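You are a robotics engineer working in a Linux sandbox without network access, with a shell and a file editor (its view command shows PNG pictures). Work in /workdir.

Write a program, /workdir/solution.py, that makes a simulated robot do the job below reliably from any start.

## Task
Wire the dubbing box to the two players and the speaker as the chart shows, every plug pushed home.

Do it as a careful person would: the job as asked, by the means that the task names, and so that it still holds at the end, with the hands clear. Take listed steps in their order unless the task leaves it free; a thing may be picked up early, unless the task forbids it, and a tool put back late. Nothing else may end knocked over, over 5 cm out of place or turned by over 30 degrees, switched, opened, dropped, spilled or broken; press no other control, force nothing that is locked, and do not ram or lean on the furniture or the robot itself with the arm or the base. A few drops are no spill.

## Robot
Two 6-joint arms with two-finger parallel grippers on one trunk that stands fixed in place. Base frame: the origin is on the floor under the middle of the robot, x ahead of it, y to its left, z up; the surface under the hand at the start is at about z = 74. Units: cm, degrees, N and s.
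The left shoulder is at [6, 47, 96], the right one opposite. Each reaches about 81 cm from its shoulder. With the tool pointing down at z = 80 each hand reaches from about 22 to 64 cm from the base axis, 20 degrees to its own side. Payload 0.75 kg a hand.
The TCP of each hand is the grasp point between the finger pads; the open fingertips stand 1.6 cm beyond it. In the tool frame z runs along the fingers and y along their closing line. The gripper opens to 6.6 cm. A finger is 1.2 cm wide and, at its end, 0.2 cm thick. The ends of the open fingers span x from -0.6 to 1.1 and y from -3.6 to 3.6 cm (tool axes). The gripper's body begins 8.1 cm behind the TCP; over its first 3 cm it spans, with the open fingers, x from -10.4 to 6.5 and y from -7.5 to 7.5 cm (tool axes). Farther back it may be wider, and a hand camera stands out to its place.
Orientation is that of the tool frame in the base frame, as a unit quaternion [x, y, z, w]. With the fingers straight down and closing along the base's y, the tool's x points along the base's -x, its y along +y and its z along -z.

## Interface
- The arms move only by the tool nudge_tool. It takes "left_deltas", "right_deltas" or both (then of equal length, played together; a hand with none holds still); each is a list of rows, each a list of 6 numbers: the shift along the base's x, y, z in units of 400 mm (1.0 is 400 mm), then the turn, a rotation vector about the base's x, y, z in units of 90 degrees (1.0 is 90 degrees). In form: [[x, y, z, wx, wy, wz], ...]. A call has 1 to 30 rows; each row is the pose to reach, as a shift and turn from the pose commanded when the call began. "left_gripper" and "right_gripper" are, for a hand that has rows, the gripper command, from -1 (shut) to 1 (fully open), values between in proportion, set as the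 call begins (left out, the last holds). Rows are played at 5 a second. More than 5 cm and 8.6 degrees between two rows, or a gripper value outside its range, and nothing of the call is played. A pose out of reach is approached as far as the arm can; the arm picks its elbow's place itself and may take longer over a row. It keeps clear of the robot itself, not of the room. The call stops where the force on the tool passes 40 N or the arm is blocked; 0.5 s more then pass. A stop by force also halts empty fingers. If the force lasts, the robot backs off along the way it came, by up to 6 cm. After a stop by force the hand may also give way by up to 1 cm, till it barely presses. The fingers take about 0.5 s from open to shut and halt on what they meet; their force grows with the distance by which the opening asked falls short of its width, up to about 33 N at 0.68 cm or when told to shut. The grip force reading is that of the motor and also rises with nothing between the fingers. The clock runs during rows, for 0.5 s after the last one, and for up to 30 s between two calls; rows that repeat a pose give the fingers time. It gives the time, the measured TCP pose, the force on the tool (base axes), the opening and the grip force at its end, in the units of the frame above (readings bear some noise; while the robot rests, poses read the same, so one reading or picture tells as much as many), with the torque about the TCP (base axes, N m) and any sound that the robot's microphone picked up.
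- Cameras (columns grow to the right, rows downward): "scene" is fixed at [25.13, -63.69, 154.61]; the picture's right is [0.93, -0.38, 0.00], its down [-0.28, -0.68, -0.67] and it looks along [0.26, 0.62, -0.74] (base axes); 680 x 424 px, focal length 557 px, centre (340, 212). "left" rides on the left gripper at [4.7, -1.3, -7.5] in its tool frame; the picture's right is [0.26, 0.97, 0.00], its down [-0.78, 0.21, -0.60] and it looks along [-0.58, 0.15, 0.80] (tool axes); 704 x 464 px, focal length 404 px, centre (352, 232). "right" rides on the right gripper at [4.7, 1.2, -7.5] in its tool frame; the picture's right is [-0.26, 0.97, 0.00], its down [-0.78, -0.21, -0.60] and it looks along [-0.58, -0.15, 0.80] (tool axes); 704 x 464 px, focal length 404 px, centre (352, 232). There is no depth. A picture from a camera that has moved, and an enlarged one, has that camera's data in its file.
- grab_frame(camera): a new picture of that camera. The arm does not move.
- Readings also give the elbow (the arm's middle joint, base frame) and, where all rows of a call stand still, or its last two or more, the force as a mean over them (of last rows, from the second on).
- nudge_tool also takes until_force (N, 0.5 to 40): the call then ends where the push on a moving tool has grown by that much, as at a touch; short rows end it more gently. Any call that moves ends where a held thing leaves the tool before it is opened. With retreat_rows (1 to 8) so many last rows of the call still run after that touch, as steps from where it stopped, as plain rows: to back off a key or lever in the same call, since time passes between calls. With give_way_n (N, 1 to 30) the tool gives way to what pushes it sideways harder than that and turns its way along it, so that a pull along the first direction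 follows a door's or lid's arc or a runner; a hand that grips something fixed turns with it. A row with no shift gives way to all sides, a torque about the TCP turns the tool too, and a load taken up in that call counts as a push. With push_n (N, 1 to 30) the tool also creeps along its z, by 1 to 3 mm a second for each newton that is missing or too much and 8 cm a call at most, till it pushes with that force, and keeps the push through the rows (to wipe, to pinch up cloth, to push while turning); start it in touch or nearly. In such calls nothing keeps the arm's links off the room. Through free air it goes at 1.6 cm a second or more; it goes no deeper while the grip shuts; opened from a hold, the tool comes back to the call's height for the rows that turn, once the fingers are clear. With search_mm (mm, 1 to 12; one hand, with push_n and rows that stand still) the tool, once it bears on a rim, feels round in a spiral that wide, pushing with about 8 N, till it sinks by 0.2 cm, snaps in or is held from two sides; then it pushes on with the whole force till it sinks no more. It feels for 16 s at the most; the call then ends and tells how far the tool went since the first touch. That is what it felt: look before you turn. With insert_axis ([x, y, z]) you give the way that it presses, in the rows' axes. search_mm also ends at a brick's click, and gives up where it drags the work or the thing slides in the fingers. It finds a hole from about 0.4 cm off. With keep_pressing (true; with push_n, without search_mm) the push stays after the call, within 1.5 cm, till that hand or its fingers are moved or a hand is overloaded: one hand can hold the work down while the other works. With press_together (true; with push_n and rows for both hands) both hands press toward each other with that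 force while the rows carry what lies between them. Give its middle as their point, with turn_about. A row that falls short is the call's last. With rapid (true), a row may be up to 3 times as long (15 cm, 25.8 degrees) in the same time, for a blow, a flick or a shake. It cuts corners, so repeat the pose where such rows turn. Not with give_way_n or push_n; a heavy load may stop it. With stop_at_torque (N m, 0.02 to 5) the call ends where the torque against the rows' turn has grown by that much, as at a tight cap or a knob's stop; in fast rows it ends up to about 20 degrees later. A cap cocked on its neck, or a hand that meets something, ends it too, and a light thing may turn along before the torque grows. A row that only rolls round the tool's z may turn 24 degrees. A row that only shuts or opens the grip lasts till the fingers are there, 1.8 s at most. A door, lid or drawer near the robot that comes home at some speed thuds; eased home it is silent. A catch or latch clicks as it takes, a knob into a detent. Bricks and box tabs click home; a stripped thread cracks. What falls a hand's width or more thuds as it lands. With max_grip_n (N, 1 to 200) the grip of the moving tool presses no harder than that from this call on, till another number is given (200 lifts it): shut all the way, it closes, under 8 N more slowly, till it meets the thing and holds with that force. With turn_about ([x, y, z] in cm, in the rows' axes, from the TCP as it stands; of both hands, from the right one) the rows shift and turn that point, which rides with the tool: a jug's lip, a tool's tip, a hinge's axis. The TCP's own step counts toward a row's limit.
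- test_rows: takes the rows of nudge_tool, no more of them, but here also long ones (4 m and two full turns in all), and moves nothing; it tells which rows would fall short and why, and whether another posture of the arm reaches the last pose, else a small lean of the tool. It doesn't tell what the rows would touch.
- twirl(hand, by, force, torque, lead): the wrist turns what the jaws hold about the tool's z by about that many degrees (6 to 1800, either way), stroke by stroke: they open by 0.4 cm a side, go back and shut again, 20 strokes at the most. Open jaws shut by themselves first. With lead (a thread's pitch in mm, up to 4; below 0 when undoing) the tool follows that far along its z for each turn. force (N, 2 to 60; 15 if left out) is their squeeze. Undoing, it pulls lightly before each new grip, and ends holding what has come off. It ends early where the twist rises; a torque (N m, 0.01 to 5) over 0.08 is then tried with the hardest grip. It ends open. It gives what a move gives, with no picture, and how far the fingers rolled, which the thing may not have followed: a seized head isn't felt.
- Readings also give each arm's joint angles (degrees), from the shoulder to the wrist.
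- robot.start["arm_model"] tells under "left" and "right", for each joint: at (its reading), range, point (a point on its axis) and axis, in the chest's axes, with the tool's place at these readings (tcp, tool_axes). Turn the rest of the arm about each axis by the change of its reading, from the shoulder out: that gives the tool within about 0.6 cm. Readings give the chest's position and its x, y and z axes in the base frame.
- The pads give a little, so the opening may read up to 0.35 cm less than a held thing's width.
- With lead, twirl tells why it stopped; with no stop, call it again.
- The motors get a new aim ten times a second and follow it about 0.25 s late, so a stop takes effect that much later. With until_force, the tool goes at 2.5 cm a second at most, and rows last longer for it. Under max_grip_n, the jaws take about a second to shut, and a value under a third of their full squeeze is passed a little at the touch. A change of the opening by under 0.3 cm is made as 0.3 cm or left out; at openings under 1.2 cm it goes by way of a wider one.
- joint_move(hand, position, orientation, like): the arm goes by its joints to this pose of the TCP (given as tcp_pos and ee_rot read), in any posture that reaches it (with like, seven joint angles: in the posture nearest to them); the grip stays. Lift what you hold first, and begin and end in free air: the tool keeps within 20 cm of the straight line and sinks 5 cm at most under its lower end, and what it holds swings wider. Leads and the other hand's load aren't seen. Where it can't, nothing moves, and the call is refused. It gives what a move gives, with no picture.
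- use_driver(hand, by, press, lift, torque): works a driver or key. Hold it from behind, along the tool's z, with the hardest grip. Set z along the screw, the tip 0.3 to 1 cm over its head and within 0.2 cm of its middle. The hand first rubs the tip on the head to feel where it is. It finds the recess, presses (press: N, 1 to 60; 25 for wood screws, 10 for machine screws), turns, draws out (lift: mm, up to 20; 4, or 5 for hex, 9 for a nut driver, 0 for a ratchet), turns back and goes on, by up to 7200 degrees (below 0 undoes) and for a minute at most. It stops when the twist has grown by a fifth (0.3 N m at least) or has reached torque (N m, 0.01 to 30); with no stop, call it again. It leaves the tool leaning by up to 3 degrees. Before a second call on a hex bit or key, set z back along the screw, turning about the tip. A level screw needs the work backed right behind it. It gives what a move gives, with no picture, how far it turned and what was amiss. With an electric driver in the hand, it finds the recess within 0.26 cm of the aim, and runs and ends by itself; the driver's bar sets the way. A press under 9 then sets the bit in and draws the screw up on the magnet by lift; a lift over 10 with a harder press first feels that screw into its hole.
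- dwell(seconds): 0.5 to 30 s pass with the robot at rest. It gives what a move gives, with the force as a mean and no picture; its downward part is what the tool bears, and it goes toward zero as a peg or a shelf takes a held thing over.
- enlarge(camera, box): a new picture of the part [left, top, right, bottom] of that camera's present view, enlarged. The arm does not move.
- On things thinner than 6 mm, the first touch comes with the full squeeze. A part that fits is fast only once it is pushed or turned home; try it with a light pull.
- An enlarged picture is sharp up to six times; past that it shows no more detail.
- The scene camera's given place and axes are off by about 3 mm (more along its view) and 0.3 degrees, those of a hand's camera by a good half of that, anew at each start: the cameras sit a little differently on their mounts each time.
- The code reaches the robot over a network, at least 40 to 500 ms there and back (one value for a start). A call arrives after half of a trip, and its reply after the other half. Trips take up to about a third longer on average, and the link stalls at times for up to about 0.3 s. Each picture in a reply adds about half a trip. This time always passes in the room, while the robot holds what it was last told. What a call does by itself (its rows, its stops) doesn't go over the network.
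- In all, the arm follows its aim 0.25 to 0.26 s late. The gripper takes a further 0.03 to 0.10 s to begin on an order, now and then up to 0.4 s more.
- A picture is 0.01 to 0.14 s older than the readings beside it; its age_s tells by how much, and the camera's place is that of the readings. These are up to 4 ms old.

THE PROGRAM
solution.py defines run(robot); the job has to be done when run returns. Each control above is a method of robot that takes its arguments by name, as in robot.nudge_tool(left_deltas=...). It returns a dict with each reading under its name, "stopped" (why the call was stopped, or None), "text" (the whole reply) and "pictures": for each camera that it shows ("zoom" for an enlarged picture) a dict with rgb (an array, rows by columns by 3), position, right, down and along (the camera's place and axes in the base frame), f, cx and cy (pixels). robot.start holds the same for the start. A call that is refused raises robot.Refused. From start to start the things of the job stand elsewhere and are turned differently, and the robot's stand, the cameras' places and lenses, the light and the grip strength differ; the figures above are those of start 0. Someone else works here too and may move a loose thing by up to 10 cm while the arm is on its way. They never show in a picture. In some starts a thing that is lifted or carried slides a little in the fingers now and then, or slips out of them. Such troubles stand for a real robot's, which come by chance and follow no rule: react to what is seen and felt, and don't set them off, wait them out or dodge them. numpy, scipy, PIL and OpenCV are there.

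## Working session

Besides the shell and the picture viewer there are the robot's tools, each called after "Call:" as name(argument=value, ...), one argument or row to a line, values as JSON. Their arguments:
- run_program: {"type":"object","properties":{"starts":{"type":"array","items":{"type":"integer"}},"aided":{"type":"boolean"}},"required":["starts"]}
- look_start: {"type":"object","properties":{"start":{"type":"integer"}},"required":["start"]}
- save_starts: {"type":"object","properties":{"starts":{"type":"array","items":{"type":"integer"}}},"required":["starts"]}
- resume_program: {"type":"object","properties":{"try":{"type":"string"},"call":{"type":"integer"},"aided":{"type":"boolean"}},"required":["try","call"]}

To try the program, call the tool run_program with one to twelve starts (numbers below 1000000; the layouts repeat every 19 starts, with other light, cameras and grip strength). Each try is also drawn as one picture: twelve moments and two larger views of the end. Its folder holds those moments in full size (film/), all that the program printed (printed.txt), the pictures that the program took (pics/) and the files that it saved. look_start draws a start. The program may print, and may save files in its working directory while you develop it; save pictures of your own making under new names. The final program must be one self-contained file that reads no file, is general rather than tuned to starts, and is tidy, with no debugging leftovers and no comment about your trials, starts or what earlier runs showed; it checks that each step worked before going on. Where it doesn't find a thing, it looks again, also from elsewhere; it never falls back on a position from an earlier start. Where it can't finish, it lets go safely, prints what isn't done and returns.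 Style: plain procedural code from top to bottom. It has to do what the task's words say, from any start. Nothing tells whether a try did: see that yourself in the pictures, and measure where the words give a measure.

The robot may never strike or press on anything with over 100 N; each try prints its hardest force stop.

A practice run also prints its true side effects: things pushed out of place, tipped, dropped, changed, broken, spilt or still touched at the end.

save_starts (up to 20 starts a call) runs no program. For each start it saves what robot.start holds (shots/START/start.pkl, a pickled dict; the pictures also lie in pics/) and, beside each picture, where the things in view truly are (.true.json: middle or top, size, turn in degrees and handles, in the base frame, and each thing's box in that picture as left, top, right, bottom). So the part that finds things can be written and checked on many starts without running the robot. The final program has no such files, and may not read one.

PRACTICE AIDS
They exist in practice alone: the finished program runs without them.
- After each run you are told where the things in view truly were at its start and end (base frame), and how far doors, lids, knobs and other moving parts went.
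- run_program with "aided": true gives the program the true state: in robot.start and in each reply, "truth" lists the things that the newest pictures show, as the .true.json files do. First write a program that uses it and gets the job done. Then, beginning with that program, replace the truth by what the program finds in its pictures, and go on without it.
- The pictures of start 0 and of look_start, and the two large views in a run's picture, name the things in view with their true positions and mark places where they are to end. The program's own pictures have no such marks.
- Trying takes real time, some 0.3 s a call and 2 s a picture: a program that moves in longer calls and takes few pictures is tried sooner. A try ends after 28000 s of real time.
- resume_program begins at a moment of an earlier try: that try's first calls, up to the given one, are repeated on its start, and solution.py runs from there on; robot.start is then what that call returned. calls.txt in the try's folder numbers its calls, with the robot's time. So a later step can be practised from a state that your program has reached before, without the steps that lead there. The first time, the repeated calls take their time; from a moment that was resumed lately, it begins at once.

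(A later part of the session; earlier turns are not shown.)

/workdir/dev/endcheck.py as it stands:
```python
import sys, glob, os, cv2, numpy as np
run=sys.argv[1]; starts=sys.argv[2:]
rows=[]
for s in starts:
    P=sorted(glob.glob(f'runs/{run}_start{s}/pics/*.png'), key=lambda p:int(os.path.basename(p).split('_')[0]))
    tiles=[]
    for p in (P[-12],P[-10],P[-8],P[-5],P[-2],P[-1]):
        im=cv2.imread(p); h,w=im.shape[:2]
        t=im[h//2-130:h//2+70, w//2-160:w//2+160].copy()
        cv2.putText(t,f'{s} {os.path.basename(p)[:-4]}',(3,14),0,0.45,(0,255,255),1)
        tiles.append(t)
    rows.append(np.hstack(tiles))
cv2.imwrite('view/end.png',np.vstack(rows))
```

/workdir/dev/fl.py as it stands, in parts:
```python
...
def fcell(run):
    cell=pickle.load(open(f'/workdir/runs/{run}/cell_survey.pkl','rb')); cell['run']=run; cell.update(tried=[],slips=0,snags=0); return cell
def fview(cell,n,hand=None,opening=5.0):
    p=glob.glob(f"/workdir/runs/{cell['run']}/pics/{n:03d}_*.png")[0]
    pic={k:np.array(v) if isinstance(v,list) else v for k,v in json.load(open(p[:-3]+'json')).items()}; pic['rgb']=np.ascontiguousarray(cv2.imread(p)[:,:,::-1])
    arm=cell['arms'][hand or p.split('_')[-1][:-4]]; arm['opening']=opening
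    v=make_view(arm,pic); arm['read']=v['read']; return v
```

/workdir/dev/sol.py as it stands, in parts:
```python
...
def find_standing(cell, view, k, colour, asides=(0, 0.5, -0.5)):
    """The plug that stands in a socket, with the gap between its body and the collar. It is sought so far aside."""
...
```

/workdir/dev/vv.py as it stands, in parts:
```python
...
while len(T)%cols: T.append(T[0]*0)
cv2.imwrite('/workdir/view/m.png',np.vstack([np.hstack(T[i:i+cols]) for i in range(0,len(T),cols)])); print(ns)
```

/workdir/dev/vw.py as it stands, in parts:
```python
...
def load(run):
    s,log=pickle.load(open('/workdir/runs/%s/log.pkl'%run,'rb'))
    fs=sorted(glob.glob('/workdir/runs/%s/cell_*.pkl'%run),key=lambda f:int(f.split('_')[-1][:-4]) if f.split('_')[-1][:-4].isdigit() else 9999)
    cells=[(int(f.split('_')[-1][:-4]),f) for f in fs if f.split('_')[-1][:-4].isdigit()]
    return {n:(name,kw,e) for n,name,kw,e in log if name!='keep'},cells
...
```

View /workdir/view/end.png

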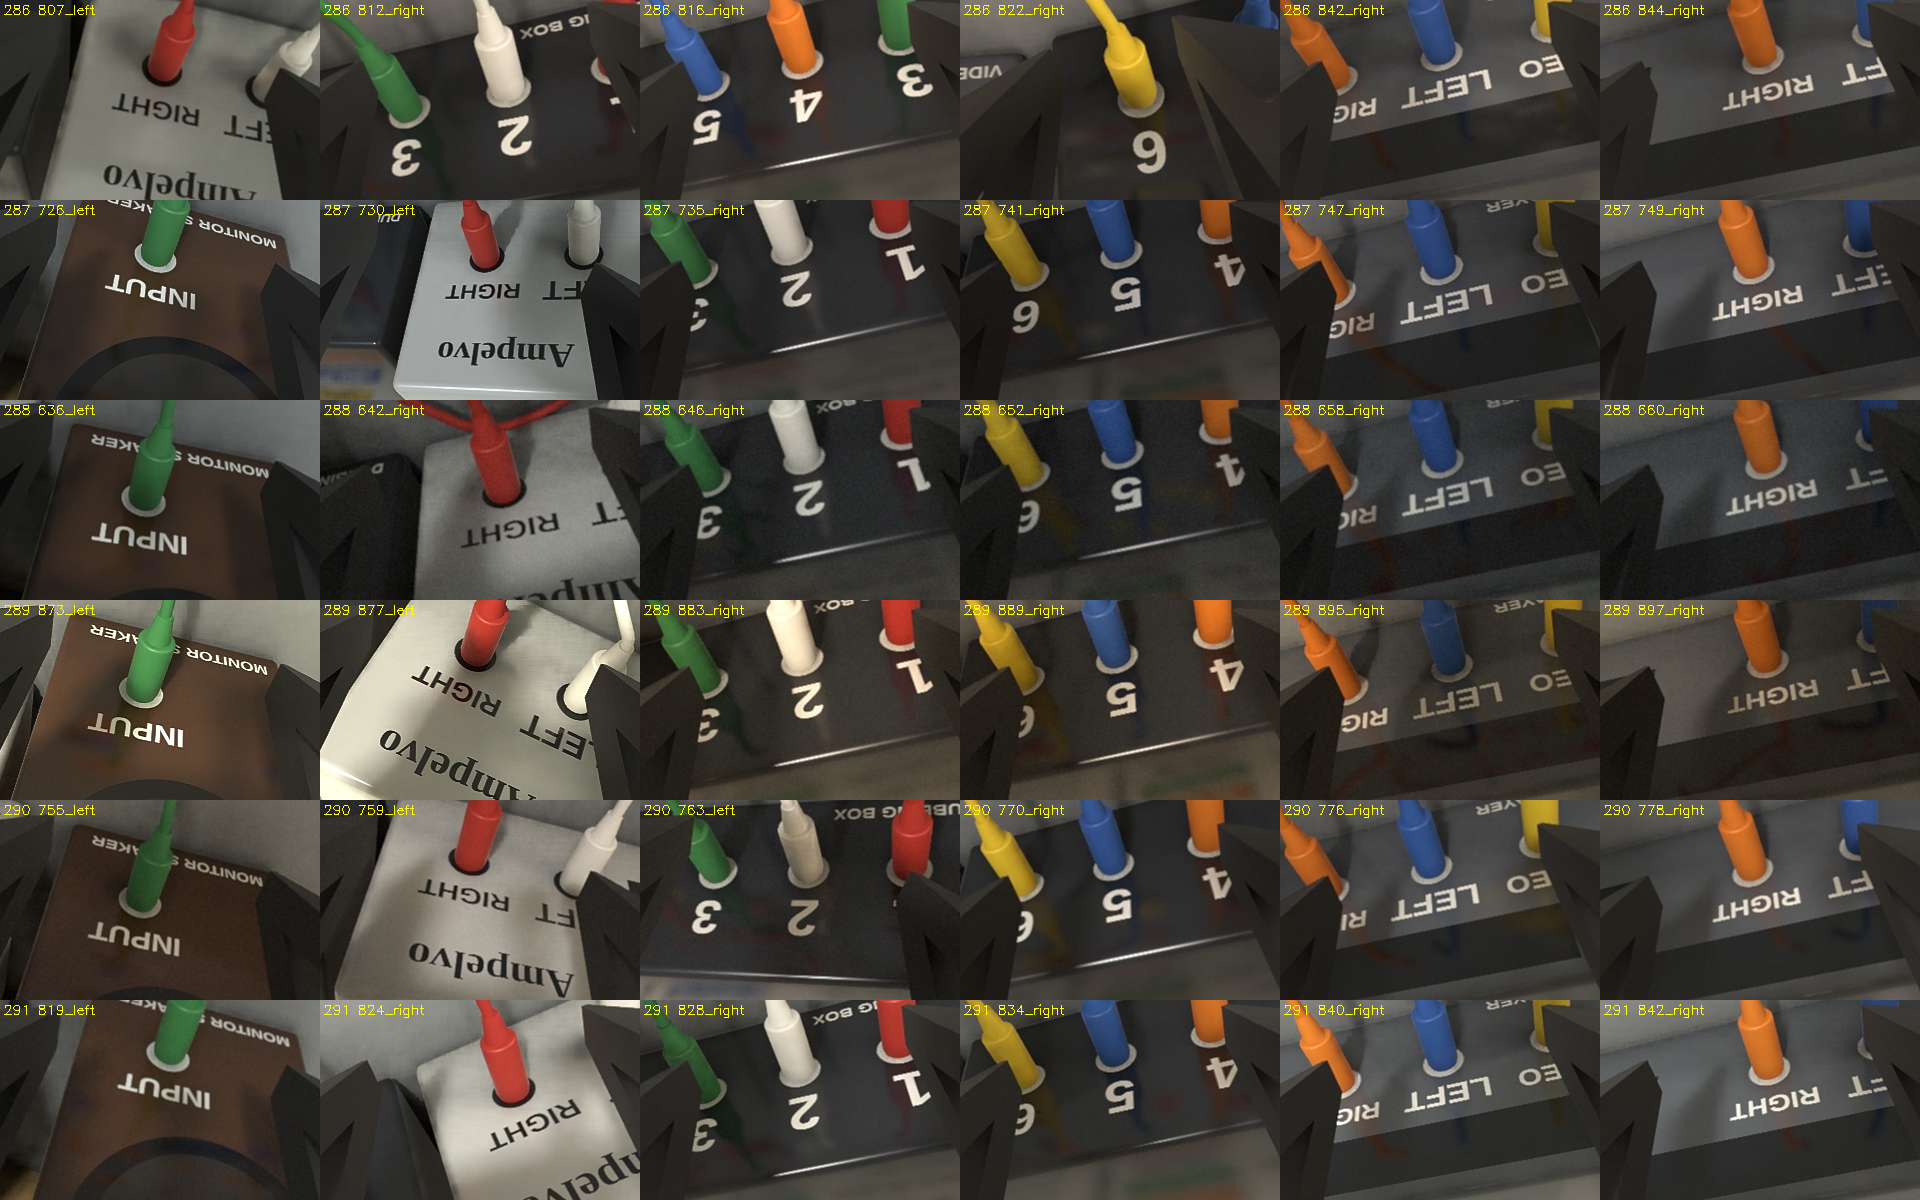

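```bash
cd /workdir && python3 dev/endcheck.py 059 292 293 294 295 296 297 2>&1 | tail -3; python3 - <<'E'
import glob,os,cv2,numpy as np
T=[]
for s in (289,291,293,296):
    P=sorted(glob.glob(f'runs/059_start{s}/pics/*.png'), key=lambda p:int(os.path.basename(p).split('_')[0]))
    col=[]
    for p in (P[-11],P[-10]):
        im=cv2.imread(p); h,w=im.shape[:2]
        t=cv2.resize(im[h//2-135:h//2-15, w//2-70:w//2+70],None,fx=3,fy=3,interpolation=cv2.INTER_CUBIC)
        cv2.putText(t,f'{s} {os.path.basename(p)[:-4]}',(3,16),0,0.55,(0,255,255),1); col.append(t)
    T.append(np.vstack(col))
cv2.imwrite('view/m.png',np.hstack(T))
E
cat dev/recell.py | head -30; cat dev/gaps.py | head -30
```

```text
import sys,json,os,glob; sys.path.insert(0,'/workdir/dev')
from sol import *
run=sys.argv[1]; start=run.split('start')[1]
class R: pass
robot=R(); robot.start=pickle.load(open(f'/workdir/shots/{start}/start.pkl','rb'))
cell={"arms":{h:new_arm(robot,h) for h in HANDS},"table":TABLE_HEIGHT,"views":[],"plugged":{},"wiring":{c:[SOCKET_NAME.index(n) for n in ns] for c,ns in CHART.items()},"last seen":{c:[] for c in CHART}}
P=sorted(glob.glob(f'/workdir/runs/{run}/pics/*.png'),key=lambda p:int(os.path.basename(p).split('_')[0]))
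P=[p for p in P if not os.path.basename(p).startswith('000')][:12]
for p in P:
    pic=json.load(open(p[:-3]+'json')); pic={k:np.array(v) if isinstance(v,list) else v for k,v in pic.items()}; pic['rgb']=np.ascontiguousarray(cv2.imread(p)[:,:,::-1])
    arm=cell['arms'][p.split('_')[-1][:-4]]; v=make_view(arm,pic); cell['views'].append(dict(v,collars=find_collars(v)))
    arm['cast']=white_balance([w for w in cell['views'] if w['arm'] is arm])
print(calibrate(cell),cell['sightings'],cell['units'],cell['table'])
os.chdir(f'/workdir/runs/{run}'); SAVE(cell,'survey')
import glob,re,sys
import numpy as np
rows=[]
for f in sorted(glob.glob('runs/02[47]_*/dbg.txt')+glob.glob('runs/03[079]_*/dbg.txt')):
    for l in open(f):
        m=re.search(r'\[(\d+) .*inspect (\S+ \S+) (True|False) empty .* gap (\S+) match (\S+) rim (\S+)',l)
        if m: rows.append((f.split('/')[1],int(m[1]),m[2],m[3]=='True',float(m[4]),float(m[5]),float(m[6])))
t=[r for r in rows if r[3]]
print(len(rows),len(t))
g=np.array([r[4] for r in t if min(r[5],r[6])>0.8])
print(len(g),np.percentile(g,[1,5,25,50,75,95,99]))
print(np.histogram(g,np.arange(-0.2,0.42,0.04)))
for r in t:
    if r[4]>0.065 : print(r)
```

View /workdir/view/end.png

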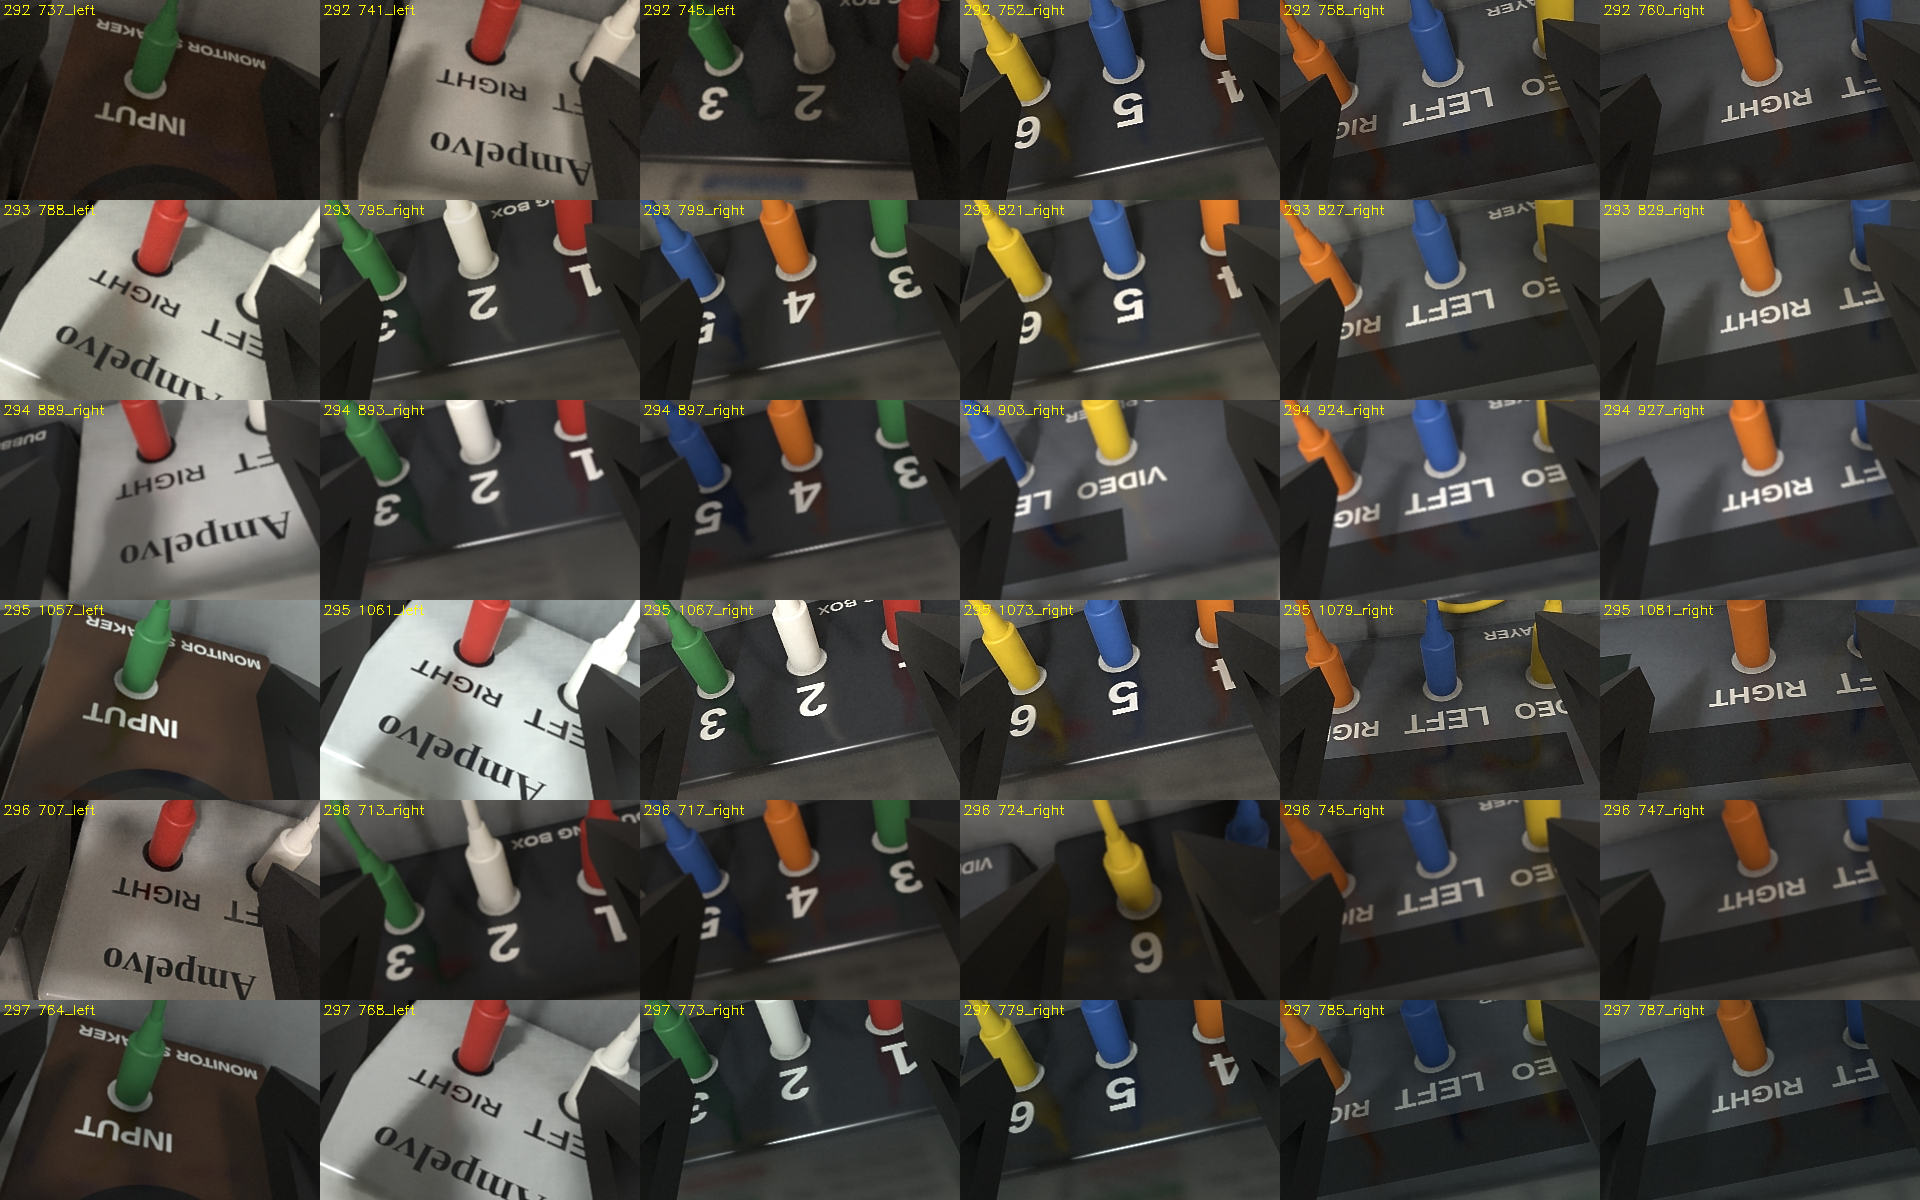

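View /workdir/view/m.png

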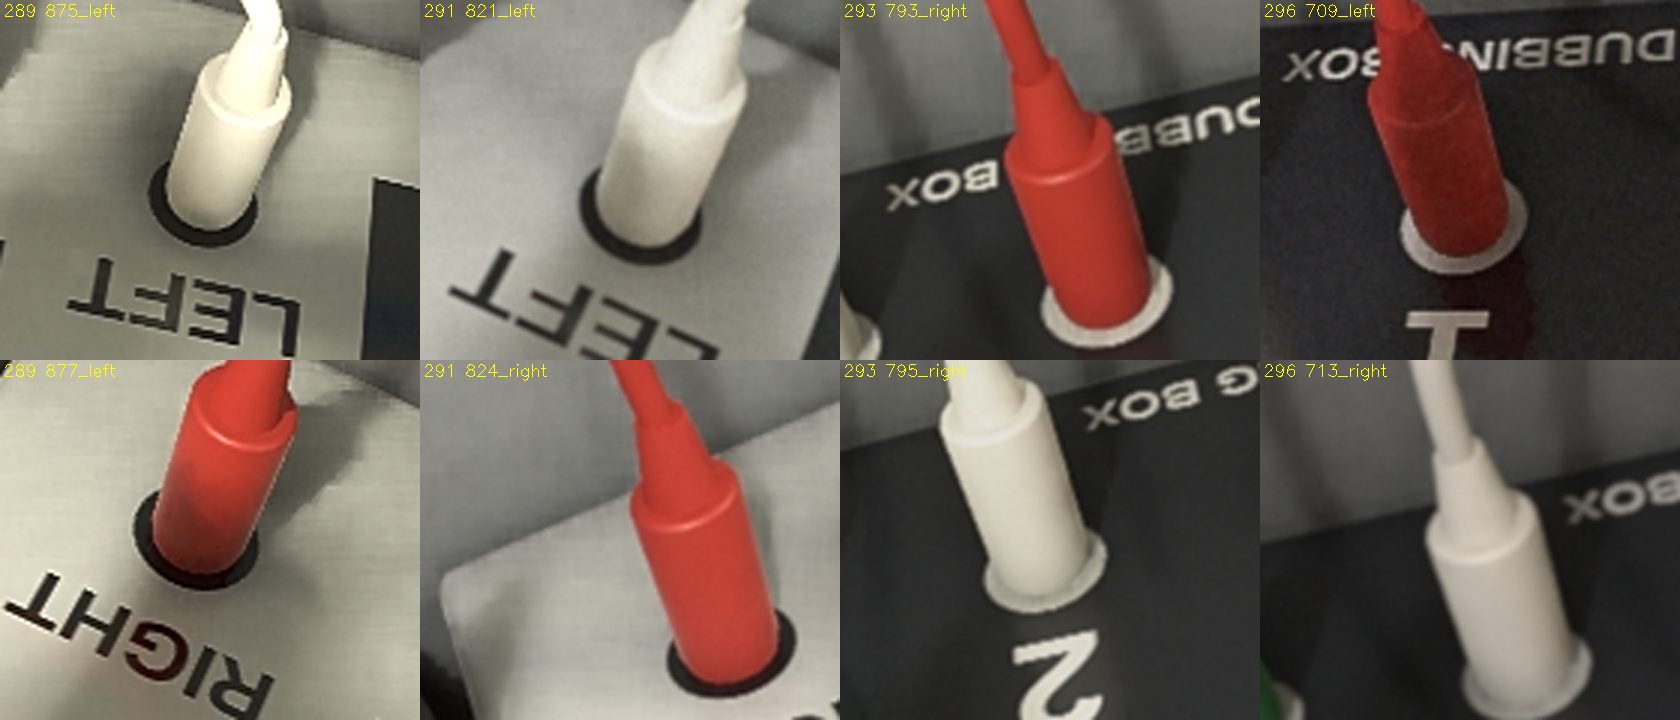

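Call:
save_starts(
  starts=[289,291],
)

```text
shots/289: start.pkl, pics/000_scene.true.json, pics/000_right.true.json, pics/000_left.true.json
shots/291: start.pkl, pics/000_scene.true.json, pics/000_right.true.json, pics/000_left.true.json
```

```bash
cd /workdir && ls runs/059_start295 | xargs; cut -d' ' -f4- runs/059_start295/calls.txt | sort | uniq -c | sort -rn | head; cat runs/059_start295/printed.txt | head -5; cat dev/fl.py | head -20; cat dev/pat.py | head -20
```

```text
calls.txt film film.png pics printed.txt solution.py
    802 nudge_tool
    160 grab_frame
     54 enlarge
All twelve plugs are home.
import sys,json,os,glob; sys.path.insert(0,'/workdir/dev')
from sol import *
def fcell(run):
    cell=pickle.load(open(f'/workdir/runs/{run}/cell_survey.pkl','rb')); cell['run']=run; cell.update(tried=[],slips=0,snags=0); return cell
def fview(cell,n,hand=None,opening=5.0):
    p=glob.glob(f"/workdir/runs/{cell['run']}/pics/{n:03d}_*.png")[0]
    pic={k:np.array(v) if isinstance(v,list) else v for k,v in json.load(open(p[:-3]+'json')).items()}; pic['rgb']=np.ascontiguousarray(cv2.imread(p)[:,:,::-1])
    arm=cell['arms'][hand or p.split('_')[-1][:-4]]; arm['opening']=opening
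    v=make_view(arm,pic); arm['read']=v['read']; return v
import sys
L=[l.split() for l in open('/workdir/runs/%s/calls.txt'%sys.argv[1]) if l.strip()]
s=''.join({'nudge_tool':'.','grab_frame':'g','enlarge':'E'}.get(l[3],'?') for l in L)
for i in range(0,len(s),150): print('%4d %5.0f %s'%(i+1,float(L[i][1]),s[i:i+150]))
```

```bash
cd /workdir && (python3 dev/recell.py 059_start289 | head -1 | cut -c1-60 & python3 dev/recell.py 059_start291 | head -1 | cut -c1-60; wait); python3 - <<'E'
import sys; sys.path.insert(0,'/workdir/dev')
from fl import *
for run in ('059_start289','059_start291'):
    cell=fcell(run); col={k:c for c,ks in cell['wiring'].items() for k in ks}
    P=sorted(int(os.path.basename(p).split('_')[0]) for p in glob.glob(f'runs/{run}/pics/*.png'))[-12:]
    out=[]
    for k,n in enumerate(P):
        v=fview(cell,n); p=find_standing(cell,v,k,col[k],(0,0.5,-0.5,1.1,-1.1)); out.append('%d:%.2f(%.1f)'%(k,p['gap'],min(p['match'],p['rim'])))
    print(run,*out)
E
python3 - <<'E'
import glob,os,json
for s in range(286,298):
    d=f'/workdir/runs/059_start{s}'
    P=sorted(glob.glob(d+'/pics/*.json'),key=lambda p:int(os.path.basename(p).split('_')[0]))
    ev=''
    for p in P:
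        j=json.load(open(p))
        if 'zoom' in p: ev+='c' if j['f']>950 else 'h'
        else: ev+='.'
    import re
    ev=re.sub(r'\.+','.',ev); ev=re.sub(r'(hc)+','S',ev)
    print(s, ev)
E
```

```text
True [3 2 3 5 4 4 5 5 3 2 1 1] [[ 56.51  15.27   0.23]
True [5 3 3 4 4 5 4 4 4 4 2 2] [[ 55.83  19.96   0.05]
059_start289 0:-0.07(1.0) 1:0.10(1.0) 2:-0.02(1.0) 3:0.00(1.0) 4:-0.02(1.0) 5:0.03(1.0) 6:0.00(1.0) 7:0.03(1.0) 8:0.00(1.0) 9:0.08(0.8) 10:0.08(0.9) 11:0.00(0.9)
059_start291 0:0.08(1.0) 1:0.05(1.0) 2:-0.05(1.0) 3:0.00(1.0) 4:-0.07(1.0) 5:0.00(1.0) 6:0.03(1.0) 7:0.03(1.0) 8:0.03(1.0) 9:-0.02(0.9) 10:0.00(0.9) 11:0.00(0.9)
286 .hh.hS.hS.hS.hS.hS.hS.h.hS.hS.h.hS.h.hS.hS.h.hhS.
287 .hh.h.hS.hS.hS.hS.hS.hS.h.hS.hS.h.hS.hS.hS.h.hS.
288 .hS.hS.hS.hhS.hS.hS.h.hS.hS.h.hS.hS.hS.h.hS.
289 .hS.h.hS.hS.hS.hS.h.hS.h.hS.hh.hh.hS.h.hS.h.hS.hS.h.hS.
290 .hS.hS.hS.hS.hS.hS.hh.hS.hS.h.hS.hh.hS.hS.hhS.
291 .hS.hS.hS.hS.hS.hS.h.hS.hS.h.hS.hS.hS.hS.
292 .hS.hS.hS.hS.hS.hS.h.hS.hS.h.hS.h.hS.hS.h.hS.
293 .hS.hS.hS.hS.hS.hS.h.hS.hS.h.hS.hS.hS.hS.
294 .hS.hh.hS.hS.hS.hS.hS.h.hS.hS.h.hS.hh.hh.hh.hS.hS.hS.
295 .hh.hS.hS.hS.hS.hh.hS.hS.h.hS.hS.h.hS.hh.hS.hS.h.hS.h.h.hh.hS.S.
296 .hS.hS.hS.hS.hS.hS.h.hS.hS.h.hS.hS.hS.h.hS.
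297 .hS.hS.hS.hS.hS.hS.h.hS.hS.h.hS.hh.hS.hS.h.hS.
```

```bash
cd /workdir && cmp solution.py src_v12/solution_final.py && echo same
```

```text
same
```

Call:
run_program(
  starts=[298,299,300,301,302,303,304,305,306,307,308,309],
)

```text
start 298: the program ran to its end; ended at 1506 s after 774 calls; force stops 0; side effects: none; picture: runs/061_start298/film.png
truly, at the start (base frame, cm): green lead middle [22.2, -5.2, 74.3]; green plug middle [23.1, 16.2, 74.6], turned 4.0 degrees; white lead middle [22.6, -47.8, 74.3]; white plug middle [22.8, -33.9, 74.6], turned -7.0 degrees; white plug middle [26.8, -34.4, 74.6], turned -8.0 degrees; red lead middle [43.8, -44.9, 74.3]; red plug middle [37.4, -37.5, 74.8], turned 36.0 degrees; red plug middle [41.0, -36.1, 74.9], turned 34.0 degrees; yellow lead middle [38.6, -29.5, 74.4]; yellow plug middle [31.3, -23.0, 74.6], turned 36.0 degrees; yellow plug middle [34.5, -20.7, 74.6], turned 36.0 degrees; blue lead middle [41.2, 11.9, 74.3]; blue plug middle [39.4, 26.0, 74.6], turned 0.0 degrees; blue plug middle [43.4, 26.0, 74.6], turned 0.0 degrees; orange lead middle [40.8, 11.9, 74.5]; orange plug middle [30.5, 28.0, 74.6], turned 27.0 degrees
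truly, at the end (base frame, cm): green lead middle [40.9, 1.1, 75.8]; green plug middle [50.0, -16.5, 78.2], turned 92.0 degrees; green plug middle [49.8, 19.8, 78.2], turned -89.0 degrees; white lead middle [37.9, -1.8, 75.3]; white plug middle [50.0, 3.9, 78.2], turned -89.0 degrees; white plug middle [50.0, -12.5, 78.2], turned -90.0 degrees; red lead middle [45.0, -4.0, 77.9]; red plug middle [50.0, -8.5, 78.2], turned -89.0 degrees; red plug middle [50.0, -0.6, 78.2], turned 91.0 degrees; yellow lead middle [47.5, -37.2, 76.2]; yellow plug middle [50.0, -37.9, 78.2], turned -90.0 degrees; yellow plug middle [50.0, -28.5, 78.2], turned -88.0 degrees; blue lead middle [38.5, -36.8, 75.3]; blue plug middle [50.0, -24.5, 78.2], turned -89.0 degrees; blue plug middle [49.9, -42.4, 78.2], turned 90.0 degrees; orange lead middle [37.3, -37.1, 76.0]
All twelve plugs are home.

start 299: the program ran to its end; ended at 1568 s after 961 calls; force stops 0; side effects: none; picture: runs/061_start299/film.png
truly, at the start (base frame, cm): green lead middle [29.9, -9.7, 74.3]; green plug middle [21.0, 9.8, 74.6], turned 21.0 degrees; green plug middle [24.7, 11.1, 74.6], turned 21.0 degrees; white lead middle [27.6, -39.8, 74.3]; white plug middle [25.6, -26.0, 74.6], turned 1.0 degrees; white plug middle [29.7, -26.0, 74.6], turned 1.0 degrees; red lead middle [42.9, -45.0, 74.4]; red plug middle [38.7, -36.5, 74.6], turned 14.0 degrees; red plug middle [42.7, -35.6, 74.6], turned 14.0 degrees; yellow lead middle [43.3, -56.9, 75.2]; yellow plug middle [43.0, -47.0, 74.6], turned -14.0 degrees; yellow plug middle [47.0, -48.1, 74.6], turned -13.0 degrees; blue lead middle [36.6, 8.0, 74.3]; blue plug middle [37.0, 22.2, 74.6], turned -9.0 degrees; blue plug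 middle [40.9, 21.6, 74.6], turned -9.0 degrees; orange lead middle [25.6, 0.3, 74.4]
truly, at the end (base frame, cm): green lead middle [39.9, -3.7, 76.1]; green plug middle [50.0, 9.4, 78.2], turned -91.0 degrees; green plug middle [50.0, -26.5, 78.2], turned -90.0 degrees; white lead middle [39.5, -12.2, 75.3]; white plug middle [50.0, -22.5, 78.2], turned -90.0 degrees; white plug middle [50.0, -5.9, 78.2], turned -89.0 degrees; red lead middle [47.9, -12.9, 76.5]; red plug middle [50.0, -18.5, 78.2], turned -89.0 degrees; red plug middle [50.0, -10.4, 78.2], turned -90.0 degrees; yellow lead middle [41.4, -41.9, 76.0]; yellow plug middle [50.0, -38.5, 78.2], turned -90.0 degrees; yellow plug middle [50.0, -47.9, 78.2], turned -90.0 degrees; blue lead middle [39.7, -44.5, 75.9]; blue plug middle [49.9, -52.4, 78.2], turned -90.0 degrees; blue plug middle [49.9, -34.5, 78.2], turned -90.0 degrees; orange lead middle [36.5, -47.3, 75.5]
All twelve plugs are home.

start 300: the program ran to its end; ended at 1054 s after 660 calls; force stops 0; side effects: none; picture: runs/061_start300/film.png
truly, at the start (base frame, cm): green lead middle [26.0, 10.1, 74.4]; green plug middle [20.7, 30.9, 74.6], turned 10.0 degrees; green plug middle [24.6, 31.6, 74.6], turned 10.0 degrees; white lead middle [42.4, -25.0, 74.4]; white plug middle [36.1, -12.7, 74.6], turned 20.0 degrees; white plug middle [39.9, -11.3, 74.6], turned 20.0 degrees; red lead middle [43.3, -36.0, 74.8]; red plug middle [38.4, -27.8, 74.6], turned 16.0 degrees; red plug middle [42.3, -26.7, 74.6], turned 16.0 degrees; yellow lead middle [32.1, -40.5, 74.4]; yellow plug middle [29.6, -31.0, 74.8], turned 10.0 degrees; yellow plug middle [33.9, -30.9, 74.6], turned 0.0 degrees; blue lead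 middle [44.2, 9.9, 74.3]; blue plug middle [43.7, 24.1, 74.6], turned -5.0 degrees; blue plug middle [47.7, 23.7, 74.6], turned -6.0 degrees; orange lead middle [28.7, 13.4, 74.3]
truly, at the end (base frame, cm): green lead middle [37.2, 0.2, 75.6]; green plug middle [50.0, -11.5, 78.2], turned 91.0 degrees; green plug middle [49.9, 24.5, 78.2], turned -89.0 degrees; white lead middle [37.4, 0.5, 75.3]; white plug middle [49.9, 8.9, 78.2], turned 98.0 degrees; white plug middle [50.0, -7.5, 78.2], turned -89.0 degrees; red lead middle [43.8, 3.5, 76.5]; red plug middle [50.0, -3.5, 78.2], turned -90.0 degrees; red plug middle [50.0, 4.4, 78.2], turned -89.0 degrees; yellow lead middle [47.1, -32.5, 76.1]; yellow plug middle [49.7, -33.7, 78.2], turned -90.0 degrees; yellow plug middle [50.0, -23.5, 78.2], turned -90.0 degrees; blue lead middle [40.5, -32.4, 75.4]; blue plug middle [50.0, -19.5, 78.2], turned -87.0 degrees; blue plug middle [49.7, -38.2, 78.2], turned 91.0 degrees; orange lead middle [39.1, -28.6, 75.0]
All twelve plugs are home.

start 301: the program ran to its end; ended at 1344 s after 693 calls; force stops 0; side effects: none; picture: runs/061_start301/film.png
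truly, at the start (base frame, cm): green lead middle [38.9, 1.5, 74.3]; green plug middle [26.2, 18.9, 74.9], turned -4.0 degrees; green plug middle [30.1, 21.0, 74.6], turned 31.0 degrees; white lead middle [28.5, -30.8, 74.3]; white plug middle [30.8, -17.1, 74.6], turned -16.0 degrees; white plug middle [34.6, -18.3, 74.6], turned -16.0 degrees; red lead middle [50.9, -42.7, 74.5]; red plug middle [45.2, -35.0, 74.9], turned 33.0 degrees; red plug middle [49.0, -33.5, 74.6], turned 20.0 degrees; yellow lead middle [41.8, -34.5, 74.4]; yellow plug middle [40.5, -24.8, 74.8], turned 3.0 degrees; yellow plug middle [44.7, -25.2, 74.6], turned -7.0 degrees; blue lead middle [44.0, 12.3, 74.4]; blue plug middle [42.9, 26.6, 74.6], turned -3.0 degrees; blue plug middle [47.1, 26.3, 74.6], turned -3.0 degrees; orange lead middle [27.1, 13.6, 74.3]
truly, at the end (base frame, cm): green lead middle [45.2, 1.5, 75.8]; green plug middle [55.0, -16.5, 78.2], turned 90.0 degrees; green plug middle [55.0, 19.4, 78.2], turned -89.0 degrees; white lead middle [44.4, -1.5, 75.6]; white plug middle [55.0, -12.5, 78.2], turned -90.0 degrees; white plug middle [54.9, 3.9, 78.2], turned -65.0 degrees; red lead middle [47.5, -2.4, 76.2]; red plug middle [55.0, -8.5, 78.2], turned -90.0 degrees; red plug middle [55.0, -0.5, 78.2], turned 91.0 degrees; yellow lead middle [51.9, -36.0, 76.9]; yellow plug middle [54.9, -38.0, 78.2], turned 91.0 degrees; yellow plug middle [55.0, -28.5, 78.2], turned -90.0 degrees; blue lead middle [42.7, -33.3, 75.2]; blue plug middle [55.0, -24.5, 78.2], turned 89.0 degrees; blue plug middle [54.9, -42.5, 78.2], turned -90.0 degrees; orange lead middle [41.5, -37.8, 75.5]
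All twelve plugs are home.

start 302: the program ran to its end; ended at 1243 s after 700 calls; force stops 1, the hardest at 40 N; side effects: none; picture: runs/061_start302/film.png
truly, at the start (base frame, cm): green lead middle [20.7, 24.4, 65.1]; green plug middle [24.6, 37.5, 74.6], turned -22.0 degrees; green plug middle [28.3, 36.1, 74.6], turned -21.0 degrees; white lead middle [38.8, -25.4, 74.4]; white plug middle [28.9, -15.5, 74.6], turned 37.0 degrees; white plug middle [32.1, -13.1, 74.6], turned 38.0 degrees; red lead middle [42.9, -32.2, 74.4]; red plug middle [42.5, -22.6, 74.7], turned -14.0 degrees; red plug middle [46.4, -23.4, 74.6], turned -10.0 degrees; yellow lead middle [43.5, -42.1, 75.3]; yellow plug middle [39.2, -33.3, 74.6], turned 12.0 degrees; yellow plug middle [43.2, -32.5, 74.7], turned -55.0 degrees; blue lead middle [41.8, 13.8, 74.5]; blue plug middle [41.8, 28.0, 74.6], turned -5.0 degrees; blue plug middle [45.8, 27.6, 74.6], turned -5.0 degrees; orange lead middle [36.1, 8.1, 74.3]
truly, at the end (base frame, cm): green lead middle [40.4, 5.4, 75.2]; green plug middle [55.0, -11.5, 78.2], turned -88.0 degrees; green plug middle [54.9, 24.6, 78.2], turned -86.0 degrees; white lead middle [45.8, 4.1, 75.8]; white plug middle [55.0, -7.5, 78.2], turned 91.0 degrees; white plug middle [54.9, 9.0, 78.2], turned 90.0 degrees; red lead middle [46.4, 0.4, 76.0]; red plug middle [55.0, 4.5, 78.2], turned 88.0 degrees; red plug middle [55.0, -3.5, 78.2], turned 29.0 degrees; yellow lead middle [49.2, -29.1, 76.0]; yellow plug middle [53.7, -32.9, 78.2], turned 88.0 degrees; yellow plug middle [55.0, -23.5, 78.2], turned -90.0 degrees; blue lead middle [41.6, -29.2, 75.1]; blue plug middle [55.0, -19.5, 78.2], turned 84.0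 degrees; blue plug middle [53.5, -37.3, 78.2], turned 87.0 degrees; orange lead middle [42.4, -27.9, 75.6]
All twelve plugs are home.

start 303: the program ran to its end; ended at 1041 s after 683 calls; force stops 1, the hardest at 40 N; side effects: none; picture: runs/061_start303/film.png
truly, at the start (base frame, cm): green lead middle [22.0, 2.1, 71.7]; green plug middle [23.4, 22.7, 74.6], turned -14.0 degrees; green plug middle [27.6, 22.0, 74.6], turned -10.0 degrees; white lead middle [23.6, -44.2, 74.3]; white plug middle [25.3, -30.4, 74.6], turned -14.0 degrees; white plug middle [29.2, -31.4, 74.6], turned -14.0 degrees; red lead middle [48.9, -26.6, 74.5]; red plug middle [42.3, -19.7, 74.8], turned 37.0 degrees; red plug middle [45.8, -17.7, 74.6], turned 29.0 degrees; yellow lead middle [36.7, -31.9, 74.4]; yellow plug middle [31.1, -23.8, 74.8], turned 31.0 degrees; yellow plug middle [35.2, -22.3, 74.6], turned 19.0 degrees; blue lead middle [46.2, 14.4, 74.3]; blue plug middle [44.9, 28.6, 74.6], turned -2.0 degrees; blue plug middle [48.9, 28.4, 74.6], turned -2.0 degrees; orange lead middle [35.3, 12.2, 74.3]
truly, at the end (base frame, cm): green lead middle [39.3, -0.4, 75.0]; green plug middle [55.0, -16.5, 78.2], turned -90.0 degrees; green plug middle [52.0, 20.1, 78.2], turned -90.0 degrees; white lead middle [45.5, -4.5, 76.5]; white plug middle [54.9, 3.9, 78.2], turned 91.0 degrees; white plug middle [55.0, -12.5, 78.2], turned -90.0 degrees; red lead middle [48.6, -1.8, 76.4]; red plug middle [55.0, -8.5, 78.2], turned -90.0 degrees; red plug middle [55.0, -0.6, 78.2], turned -89.0 degrees; yellow lead middle [49.9, -34.6, 76.1]; yellow plug middle [54.9, -38.0, 78.2], turned 90.0 degrees; yellow plug middle [55.0, -28.5, 78.2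], turned -90.0 degrees; blue lead middle [45.3, -38.0, 75.9]; blue plug middle [55.0, -24.5, 78.2], turned -90.0 degrees; blue plug middle [54.9, -42.5, 78.2], turned 90.0 degrees; orange lead middle [42.0, -38.1, 76.1]
All twelve plugs are home.

start 304: the program ran to its end; ended at 1274 s after 764 calls; force stops 2, the hardest at 40 N; side effects: none; picture: runs/061_start304/film.png
truly, at the start (base frame, cm): green lead middle [28.1, 3.8, 74.3]; green plug middle [26.6, 25.2, 74.6], turned 0.0 degrees; green plug middle [30.6, 25.1, 74.6], turned 0.0 degrees; white lead middle [43.5, -18.2, 74.4]; white plug middle [34.3, -7.7, 74.6], turned 33.0 degrees; white plug middle [37.7, -5.6, 74.6], turned 32.0 degrees; red lead middle [46.3, -28.5, 75.1]; red plug middle [43.2, -19.5, 74.6], turned 2.0 degrees; red plug middle [47.3, -19.1, 75.0], turned 42.0 degrees; yellow lead middle [47.3, -14.9, 74.6]; yellow plug middle [47.8, -5.1, 74.6], turned -15.0 degrees; yellow plug middle [51.8, -6.2, 74.6], turned -15.0 degrees; blue lead middle [49.2, 12.4, 74.5]; blue plug middle [46.5, 26.3, 74.6], turned 7.0 degrees; blue plug middle [50.5, 26.7, 74.6], turned 7.0 degrees; orange lead middle [47.0, 22.4, 74.3]
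truly, at the end (base frame, cm): green lead middle [42.9, 7.2, 75.4]; green plug middle [55.0, -6.5, 78.2], turned 91.0 degrees; green plug middle [55.0, 29.5, 78.2], turned -86.0 degrees; white lead middle [42.7, 7.0, 75.7]; white plug middle [54.9, 14.0, 78.2], turned -90.0 degrees; white plug middle [55.0, -2.5, 78.2], turned 88.0 degrees; red lead middle [46.3, 5.7, 76.0]; red plug middle [55.0, 1.5, 78.2], turned 83.0 degrees; red plug middle [54.9, 9.5, 78.2], turned 90.0 degrees; yellow lead middle [45.9, -23.1, 76.5]; yellow plug middle [54.2, -28.7, 78.2], turned 122.0 degrees; yellow plug middle [55.0, -18.5, 78.2], turned -90.0 degrees; blue lead middle [42.1, -24.3, 75.2]; blue plug middle [55.0, -14.5, 78.2], turned 89.0 degrees; blue plug middle [54.4, -33.2, 78.2], turned 92.0 degrees; orange lead middle [43.5, -26.9, 76.1]
All twelve plugs are home.

start 305: the program ran to its end; ended at 1356 s after 717 calls; force stops 0; side effects: none; picture: runs/061_start305/film.png
truly, at the start (base frame, cm): green lead middle [28.3, 4.2, 74.3]; green plug middle [25.9, 25.5, 74.6], turned 3.0 degrees; green plug middle [29.9, 25.6, 74.6], turned 3.0 degrees; white lead middle [42.1, -24.5, 74.3]; white plug middle [34.3, -12.9, 74.6], turned 27.0 degrees; white plug middle [37.8, -11.1, 74.6], turned 27.0 degrees; red lead middle [50.3, -27.8, 74.9]; red plug middle [43.6, -20.8, 74.6], turned 27.0 degrees; red plug middle [47.1, -19.0, 74.6], turned 28.0 degrees; yellow lead middle [31.2, -31.1, 74.4]; yellow plug middle [30.6, -21.3, 74.8], turned -1.0 degrees; yellow plug middle [34.8, -22.0, 74.6], turned -11.0 degrees; blue lead middle [44.3, 11.9, 74.3]; blue plug middle [43.5, 26.1, 74.6], turned -2.0 degrees; blue plug middle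 [47.5, 25.9, 74.6], turned -3.0 degrees; orange lead middle [46.4, 18.2, 74.4]
truly, at the end (base frame, cm): green lead middle [41.1, 5.9, 75.3]; green plug middle [54.9, -11.5, 78.2], turned -91.0 degrees; green plug middle [54.6, 26.2, 78.2], turned -73.0 degrees; white lead middle [43.4, 1.9, 75.6]; white plug middle [55.0, -7.5, 78.2], turned -89.0 degrees; white plug middle [54.9, 9.0, 78.2], turned -89.0 degrees; red lead middle [46.4, -0.4, 75.8]; red plug middle [54.9, 4.5, 78.2], turned -88.0 degrees; red plug middle [55.0, -3.5, 78.2], turned 46.0 degrees; yellow lead middle [49.3, -31.6, 76.3]; yellow plug middle [54.1, -33.0, 78.2], turned -104.0 degrees; yellow plug middle [55.0, -23.5, 78.2], turned -90.0 degrees; blue lead middle [41.3, -29.4, 75.3]; blue plug middle [54.9, -19.5, 78.2], turned -89.0 degrees; blue plug middle [52.9, -37.3, 78.2], turned 75.0 degrees; orange lead middle [40.3, -26.1, 75.3]
All twelve plugs are home.

start 306: the program ran to its end; ended at 1184 s after 757 calls; force stops 1, the hardest at 40 N; side effects: none; picture: runs/061_start306/film.png
truly, at the start (base frame, cm): green lead middle [32.1, -3.9, 74.4]; green plug middle [24.4, 16.2, 74.6], turned 17.0 degrees; green plug middle [28.2, 17.3, 74.6], turned 17.0 degrees; white lead middle [43.9, -33.5, 74.3]; white plug middle [41.5, -20.3, 74.6], turned 1.0 degrees; white plug middle [43.1, -19.4, 74.6], turned 11.0 degrees; red lead middle [51.4, -47.9, 74.6]; red plug middle [47.8, -39.2, 74.8], turned 26.0 degrees; red plug middle [51.6, -38.4, 74.6], turned 10.0 degrees; yellow lead middle [31.9, -44.1, 74.4]; yellow plug middle [33.8, -34.5, 74.8], turned -15.0 degrees; yellow plug middle [37.7, -36.4, 74.6], turned -27.0 degrees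; blue lead middle [38.6, 10.8, 74.4]; blue plug middle [43.5, 24.3, 74.6], turned -29.0 degrees; blue plug middle [47.0, 22.4, 74.6], turned -29.0 degrees; orange lead middle [33.0, 7.9, 74.5]
truly, at the end (base frame, cm): green lead middle [38.6, 1.3, 75.5]; green plug middle [55.0, -21.5, 78.2], turned 90.0 degrees; green plug middle [53.2, 16.6, 78.2], turned -89.0 degrees; white lead middle [42.4, -8.5, 75.3]; white plug middle [54.9, -1.1, 78.2], turned -89.0 degrees; white plug middle [55.0, -17.5, 78.2], turned -89.0 degrees; red lead middle [49.1, -6.6, 76.5]; red plug middle [55.0, -13.5, 78.2], turned -90.0 degrees; red plug middle [55.0, -5.6, 78.2], turned -89.0 degrees; yellow lead middle [46.3, -38.7, 76.4]; yellow plug middle [54.9, -33.5, 78.2], turned -90.0 degrees; yellow plug middle [54.9, -43.0, 78.2], turned 88.0 degrees; blue lead middle [45.5, -40.0, 76.1]; blue plug middle [54.9, -47.5, 78.2], turned 90.0 degrees; blue plug middle [55.0, -29.5, 78.2], turned 43.0 degrees; orange lead middle [44.4, -35.7, 76.3]
All twelve plugs are home.

start 307: the program ran to its end; ended at 1218 s after 805 calls; force stops 0; side effects: none; picture: runs/061_start307/film.png
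truly, at the start (base frame, cm): green lead middle [22.6, 0.8, 72.6]; green plug middle [25.1, 21.6, 74.6], turned -13.0 degrees; green plug middle [29.0, 20.7, 74.6], turned -13.0 degrees; white lead middle [31.6, -32.3, 74.3]; white plug middle [34.2, -18.7, 74.6], turned -17.0 degrees; white plug middle [38.0, -19.9, 74.6], turned -17.0 degrees; red lead middle [43.9, -50.1, 74.5]; red plug middle [47.2, -41.1, 74.8], turned -27.0 degrees; red plug middle [50.5, -43.4, 74.6], turned -36.0 degrees; yellow lead middle [51.0, -36.2, 74.4]; yellow plug middle [44.9, -28.7, 74.6], turned 27.0 degrees; yellow plug middle [48.5, -26.9, 74.6], turned 27.0 degrees; blue lead middle [41.4, 10.2, 74.3]; blue plug middle [45.2, 24.1, 74.6], turned -26.0 degrees; blue plug middle [48.8, 22.3, 74.6], turned -26.0 degrees; orange lead middle [30.5, 8.0, 74.3]
truly, at the end (base frame, cm): green lead middle [41.9, -8.8, 75.6]; green plug middle [55.0, -21.5, 78.2], turned -89.0 degrees; white lead middle [42.7, -7.3, 75.3]; white plug middle [55.0, -0.9, 78.2], turned 75.0 degrees; white plug middle [55.0, -17.5, 78.2], turned -90.0 degrees; red lead middle [49.1, -7.8, 76.7]; red plug middle [55.0, -13.5, 78.2], turned -90.0 degrees; red plug middle [55.0, -5.4, 78.2], turned 90.0 degrees; yellow lead middle [46.3, -39.0, 76.4]; yellow plug middle [55.0, -33.5, 78.2], turned -89.0 degrees; yellow plug middle [54.9, -43.0, 78.2], turned 90.0 degrees; blue lead middle [42.6, -40.1, 75.2]; blue plug middle [55.0, -29.5, 78.2], turned -89.0 degrees; blue plug middle [54.8, -47.5, 78.2], turned -90.0 degrees; orange lead middle [42.4, -41.8, 75.3]; orange plug middle [55.0, -25.5, 78.2], turned 90.0 degrees
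All twelve plugs are home.

start 308: the program ran to its end; ended at 1210 s after 801 calls; force stops 4, the hardest at 40 N; side effects: none; picture: runs/061_start308/film.png
truly, at the start (base frame, cm): green lead middle [36.5, 5.6, 74.3]; green plug middle [31.4, 26.4, 74.6], turned 10.0 degrees; green plug middle [35.4, 27.0, 74.6], turned 10.0 degrees; white lead middle [35.8, -49.3, 74.3]; white plug middle [32.2, -35.9, 74.6], turned 8.0 degrees; white plug middle [36.2, -35.4, 74.6], turned 8.0 degrees; red lead middle [46.9, -40.1, 74.5]; red plug middle [48.0, -30.5, 74.8], turned -13.0 degrees; red plug middle [51.7, -31.9, 74.6], turned -22.0 degrees; yellow lead middle [37.4, -35.1, 74.9]; yellow plug middle [36.0, -25.4, 74.6], turned -5.0 degrees; yellow plug middle [40.0, -25.8, 74.6], turned -5.0 degrees; blue lead middle [49.6, 17.5, 74.3]; orange lead middle [46.9, -0.4, 74.3]; orange plug middle [44.4, 18.5, 74.6], turned 3.0 degrees; orange plug middle [48.4, 18.7, 74.6], turned 3.0 degrees
truly, at the end (base frame, cm): green lead middle [43.0, -2.8, 75.0]; green plug middle [60.0, -16.5, 78.2], turned 88.0 degrees; green plug middle [54.9, 19.5, 78.2], turned 92.0 degrees; white lead middle [47.5, -5.6, 75.4]; white plug middle [60.0, 4.0, 78.2], turned -90.0 degrees; white plug middle [60.0, -12.5, 78.2], turned -89.0 degrees; red lead middle [53.1, -3.7, 77.0]; red plug middle [60.0, -0.5, 78.2], turned 90.0 degrees; red plug middle [60.0, -8.5, 78.2], turned -89.0 degrees; yellow lead middle [52.4, -35.1, 76.2]; yellow plug middle [59.0, -38.2, 78.2], turned -101.0 degrees; yellow plug middle [60.0, -28.5, 78.2], turned -89.0 degrees; blue lead middle [48.4, -33.8, 75.2]; blue plug middle [60.0, -24.5, 78.2], turned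 90.0 degrees; blue plug middle [58.1, -42.6, 78.2], turned 79.0 degrees; orange lead middle [46.7, -26.4, 77.5]
All twelve plugs are home.

start 309: the program ran to its end; ended at 1657 s after 883 calls; force stops 2, the hardest at 40 N; side effects: none; picture: runs/061_start309/film.png
truly, at the start (base frame, cm): green lead middle [30.9, 16.4, 74.3]; green plug middle [24.1, 36.8, 74.6], turned 14.0 degrees; green plug middle [28.0, 37.7, 74.6], turned 14.0 degrees; white lead middle [23.8, -19.2, 74.3]; white plug middle [26.1, -5.5, 74.6], turned -16.0 degrees; white plug middle [29.9, -6.6, 74.6], turned -16.0 degrees; red lead middle [42.9, -15.7, 74.4]; red plug middle [42.9, -6.1, 74.8], turned -7.0 degrees; red plug middle [47.0, -7.1, 74.6], turned -13.0 degrees; yellow lead middle [47.6, -23.2, 74.5]; yellow plug middle [43.2, -13.5, 74.7], turned 21.0 degrees; yellow plug middle [48.7, -14.0, 74.6], turned 6.0 degrees; blue lead middle [40.8, 17.2, 74.4]; blue plug middle [40.5, 31.5, 74.6], turned -6.0 degrees; blue plug middle [44.6, 31.0, 74.6], turned -6.0 degrees; orange lead middle [34.6, 9.0, 74.3]
truly, at the end (base frame, cm): green lead middle [41.9, 7.7, 75.3]; green plug middle [55.0, -6.5, 78.2], turned -89.0 degrees; green plug middle [54.7, 30.3, 78.2], turned -82.0 degrees; white lead middle [46.0, 7.3, 75.5]; white plug middle [55.0, -2.5, 78.2], turned -89.0 degrees; white plug middle [54.9, 14.0, 78.2], turned -90.0 degrees; red lead middle [46.7, 3.8, 76.0]; red plug middle [55.0, 9.5, 78.2], turned -90.0 degrees; red plug middle [55.0, 1.5, 78.2], turned -89.0 degrees; yellow lead middle [49.1, -26.6, 76.0]; yellow plug middle [55.0, -18.5, 78.2], turned 90.0 degrees; blue lead middle [42.0, -25.0, 75.2]; blue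 plug middle [55.0, -14.5, 78.2], turned -89.0 degrees; blue plug middle [54.3, -32.6, 78.2], turned 87.0 degrees; orange lead middle [44.9, -13.9, 75.5]; orange plug middle [54.1, -37.1, 78.2], turned 82.0 degrees
All twelve plugs are home.
```

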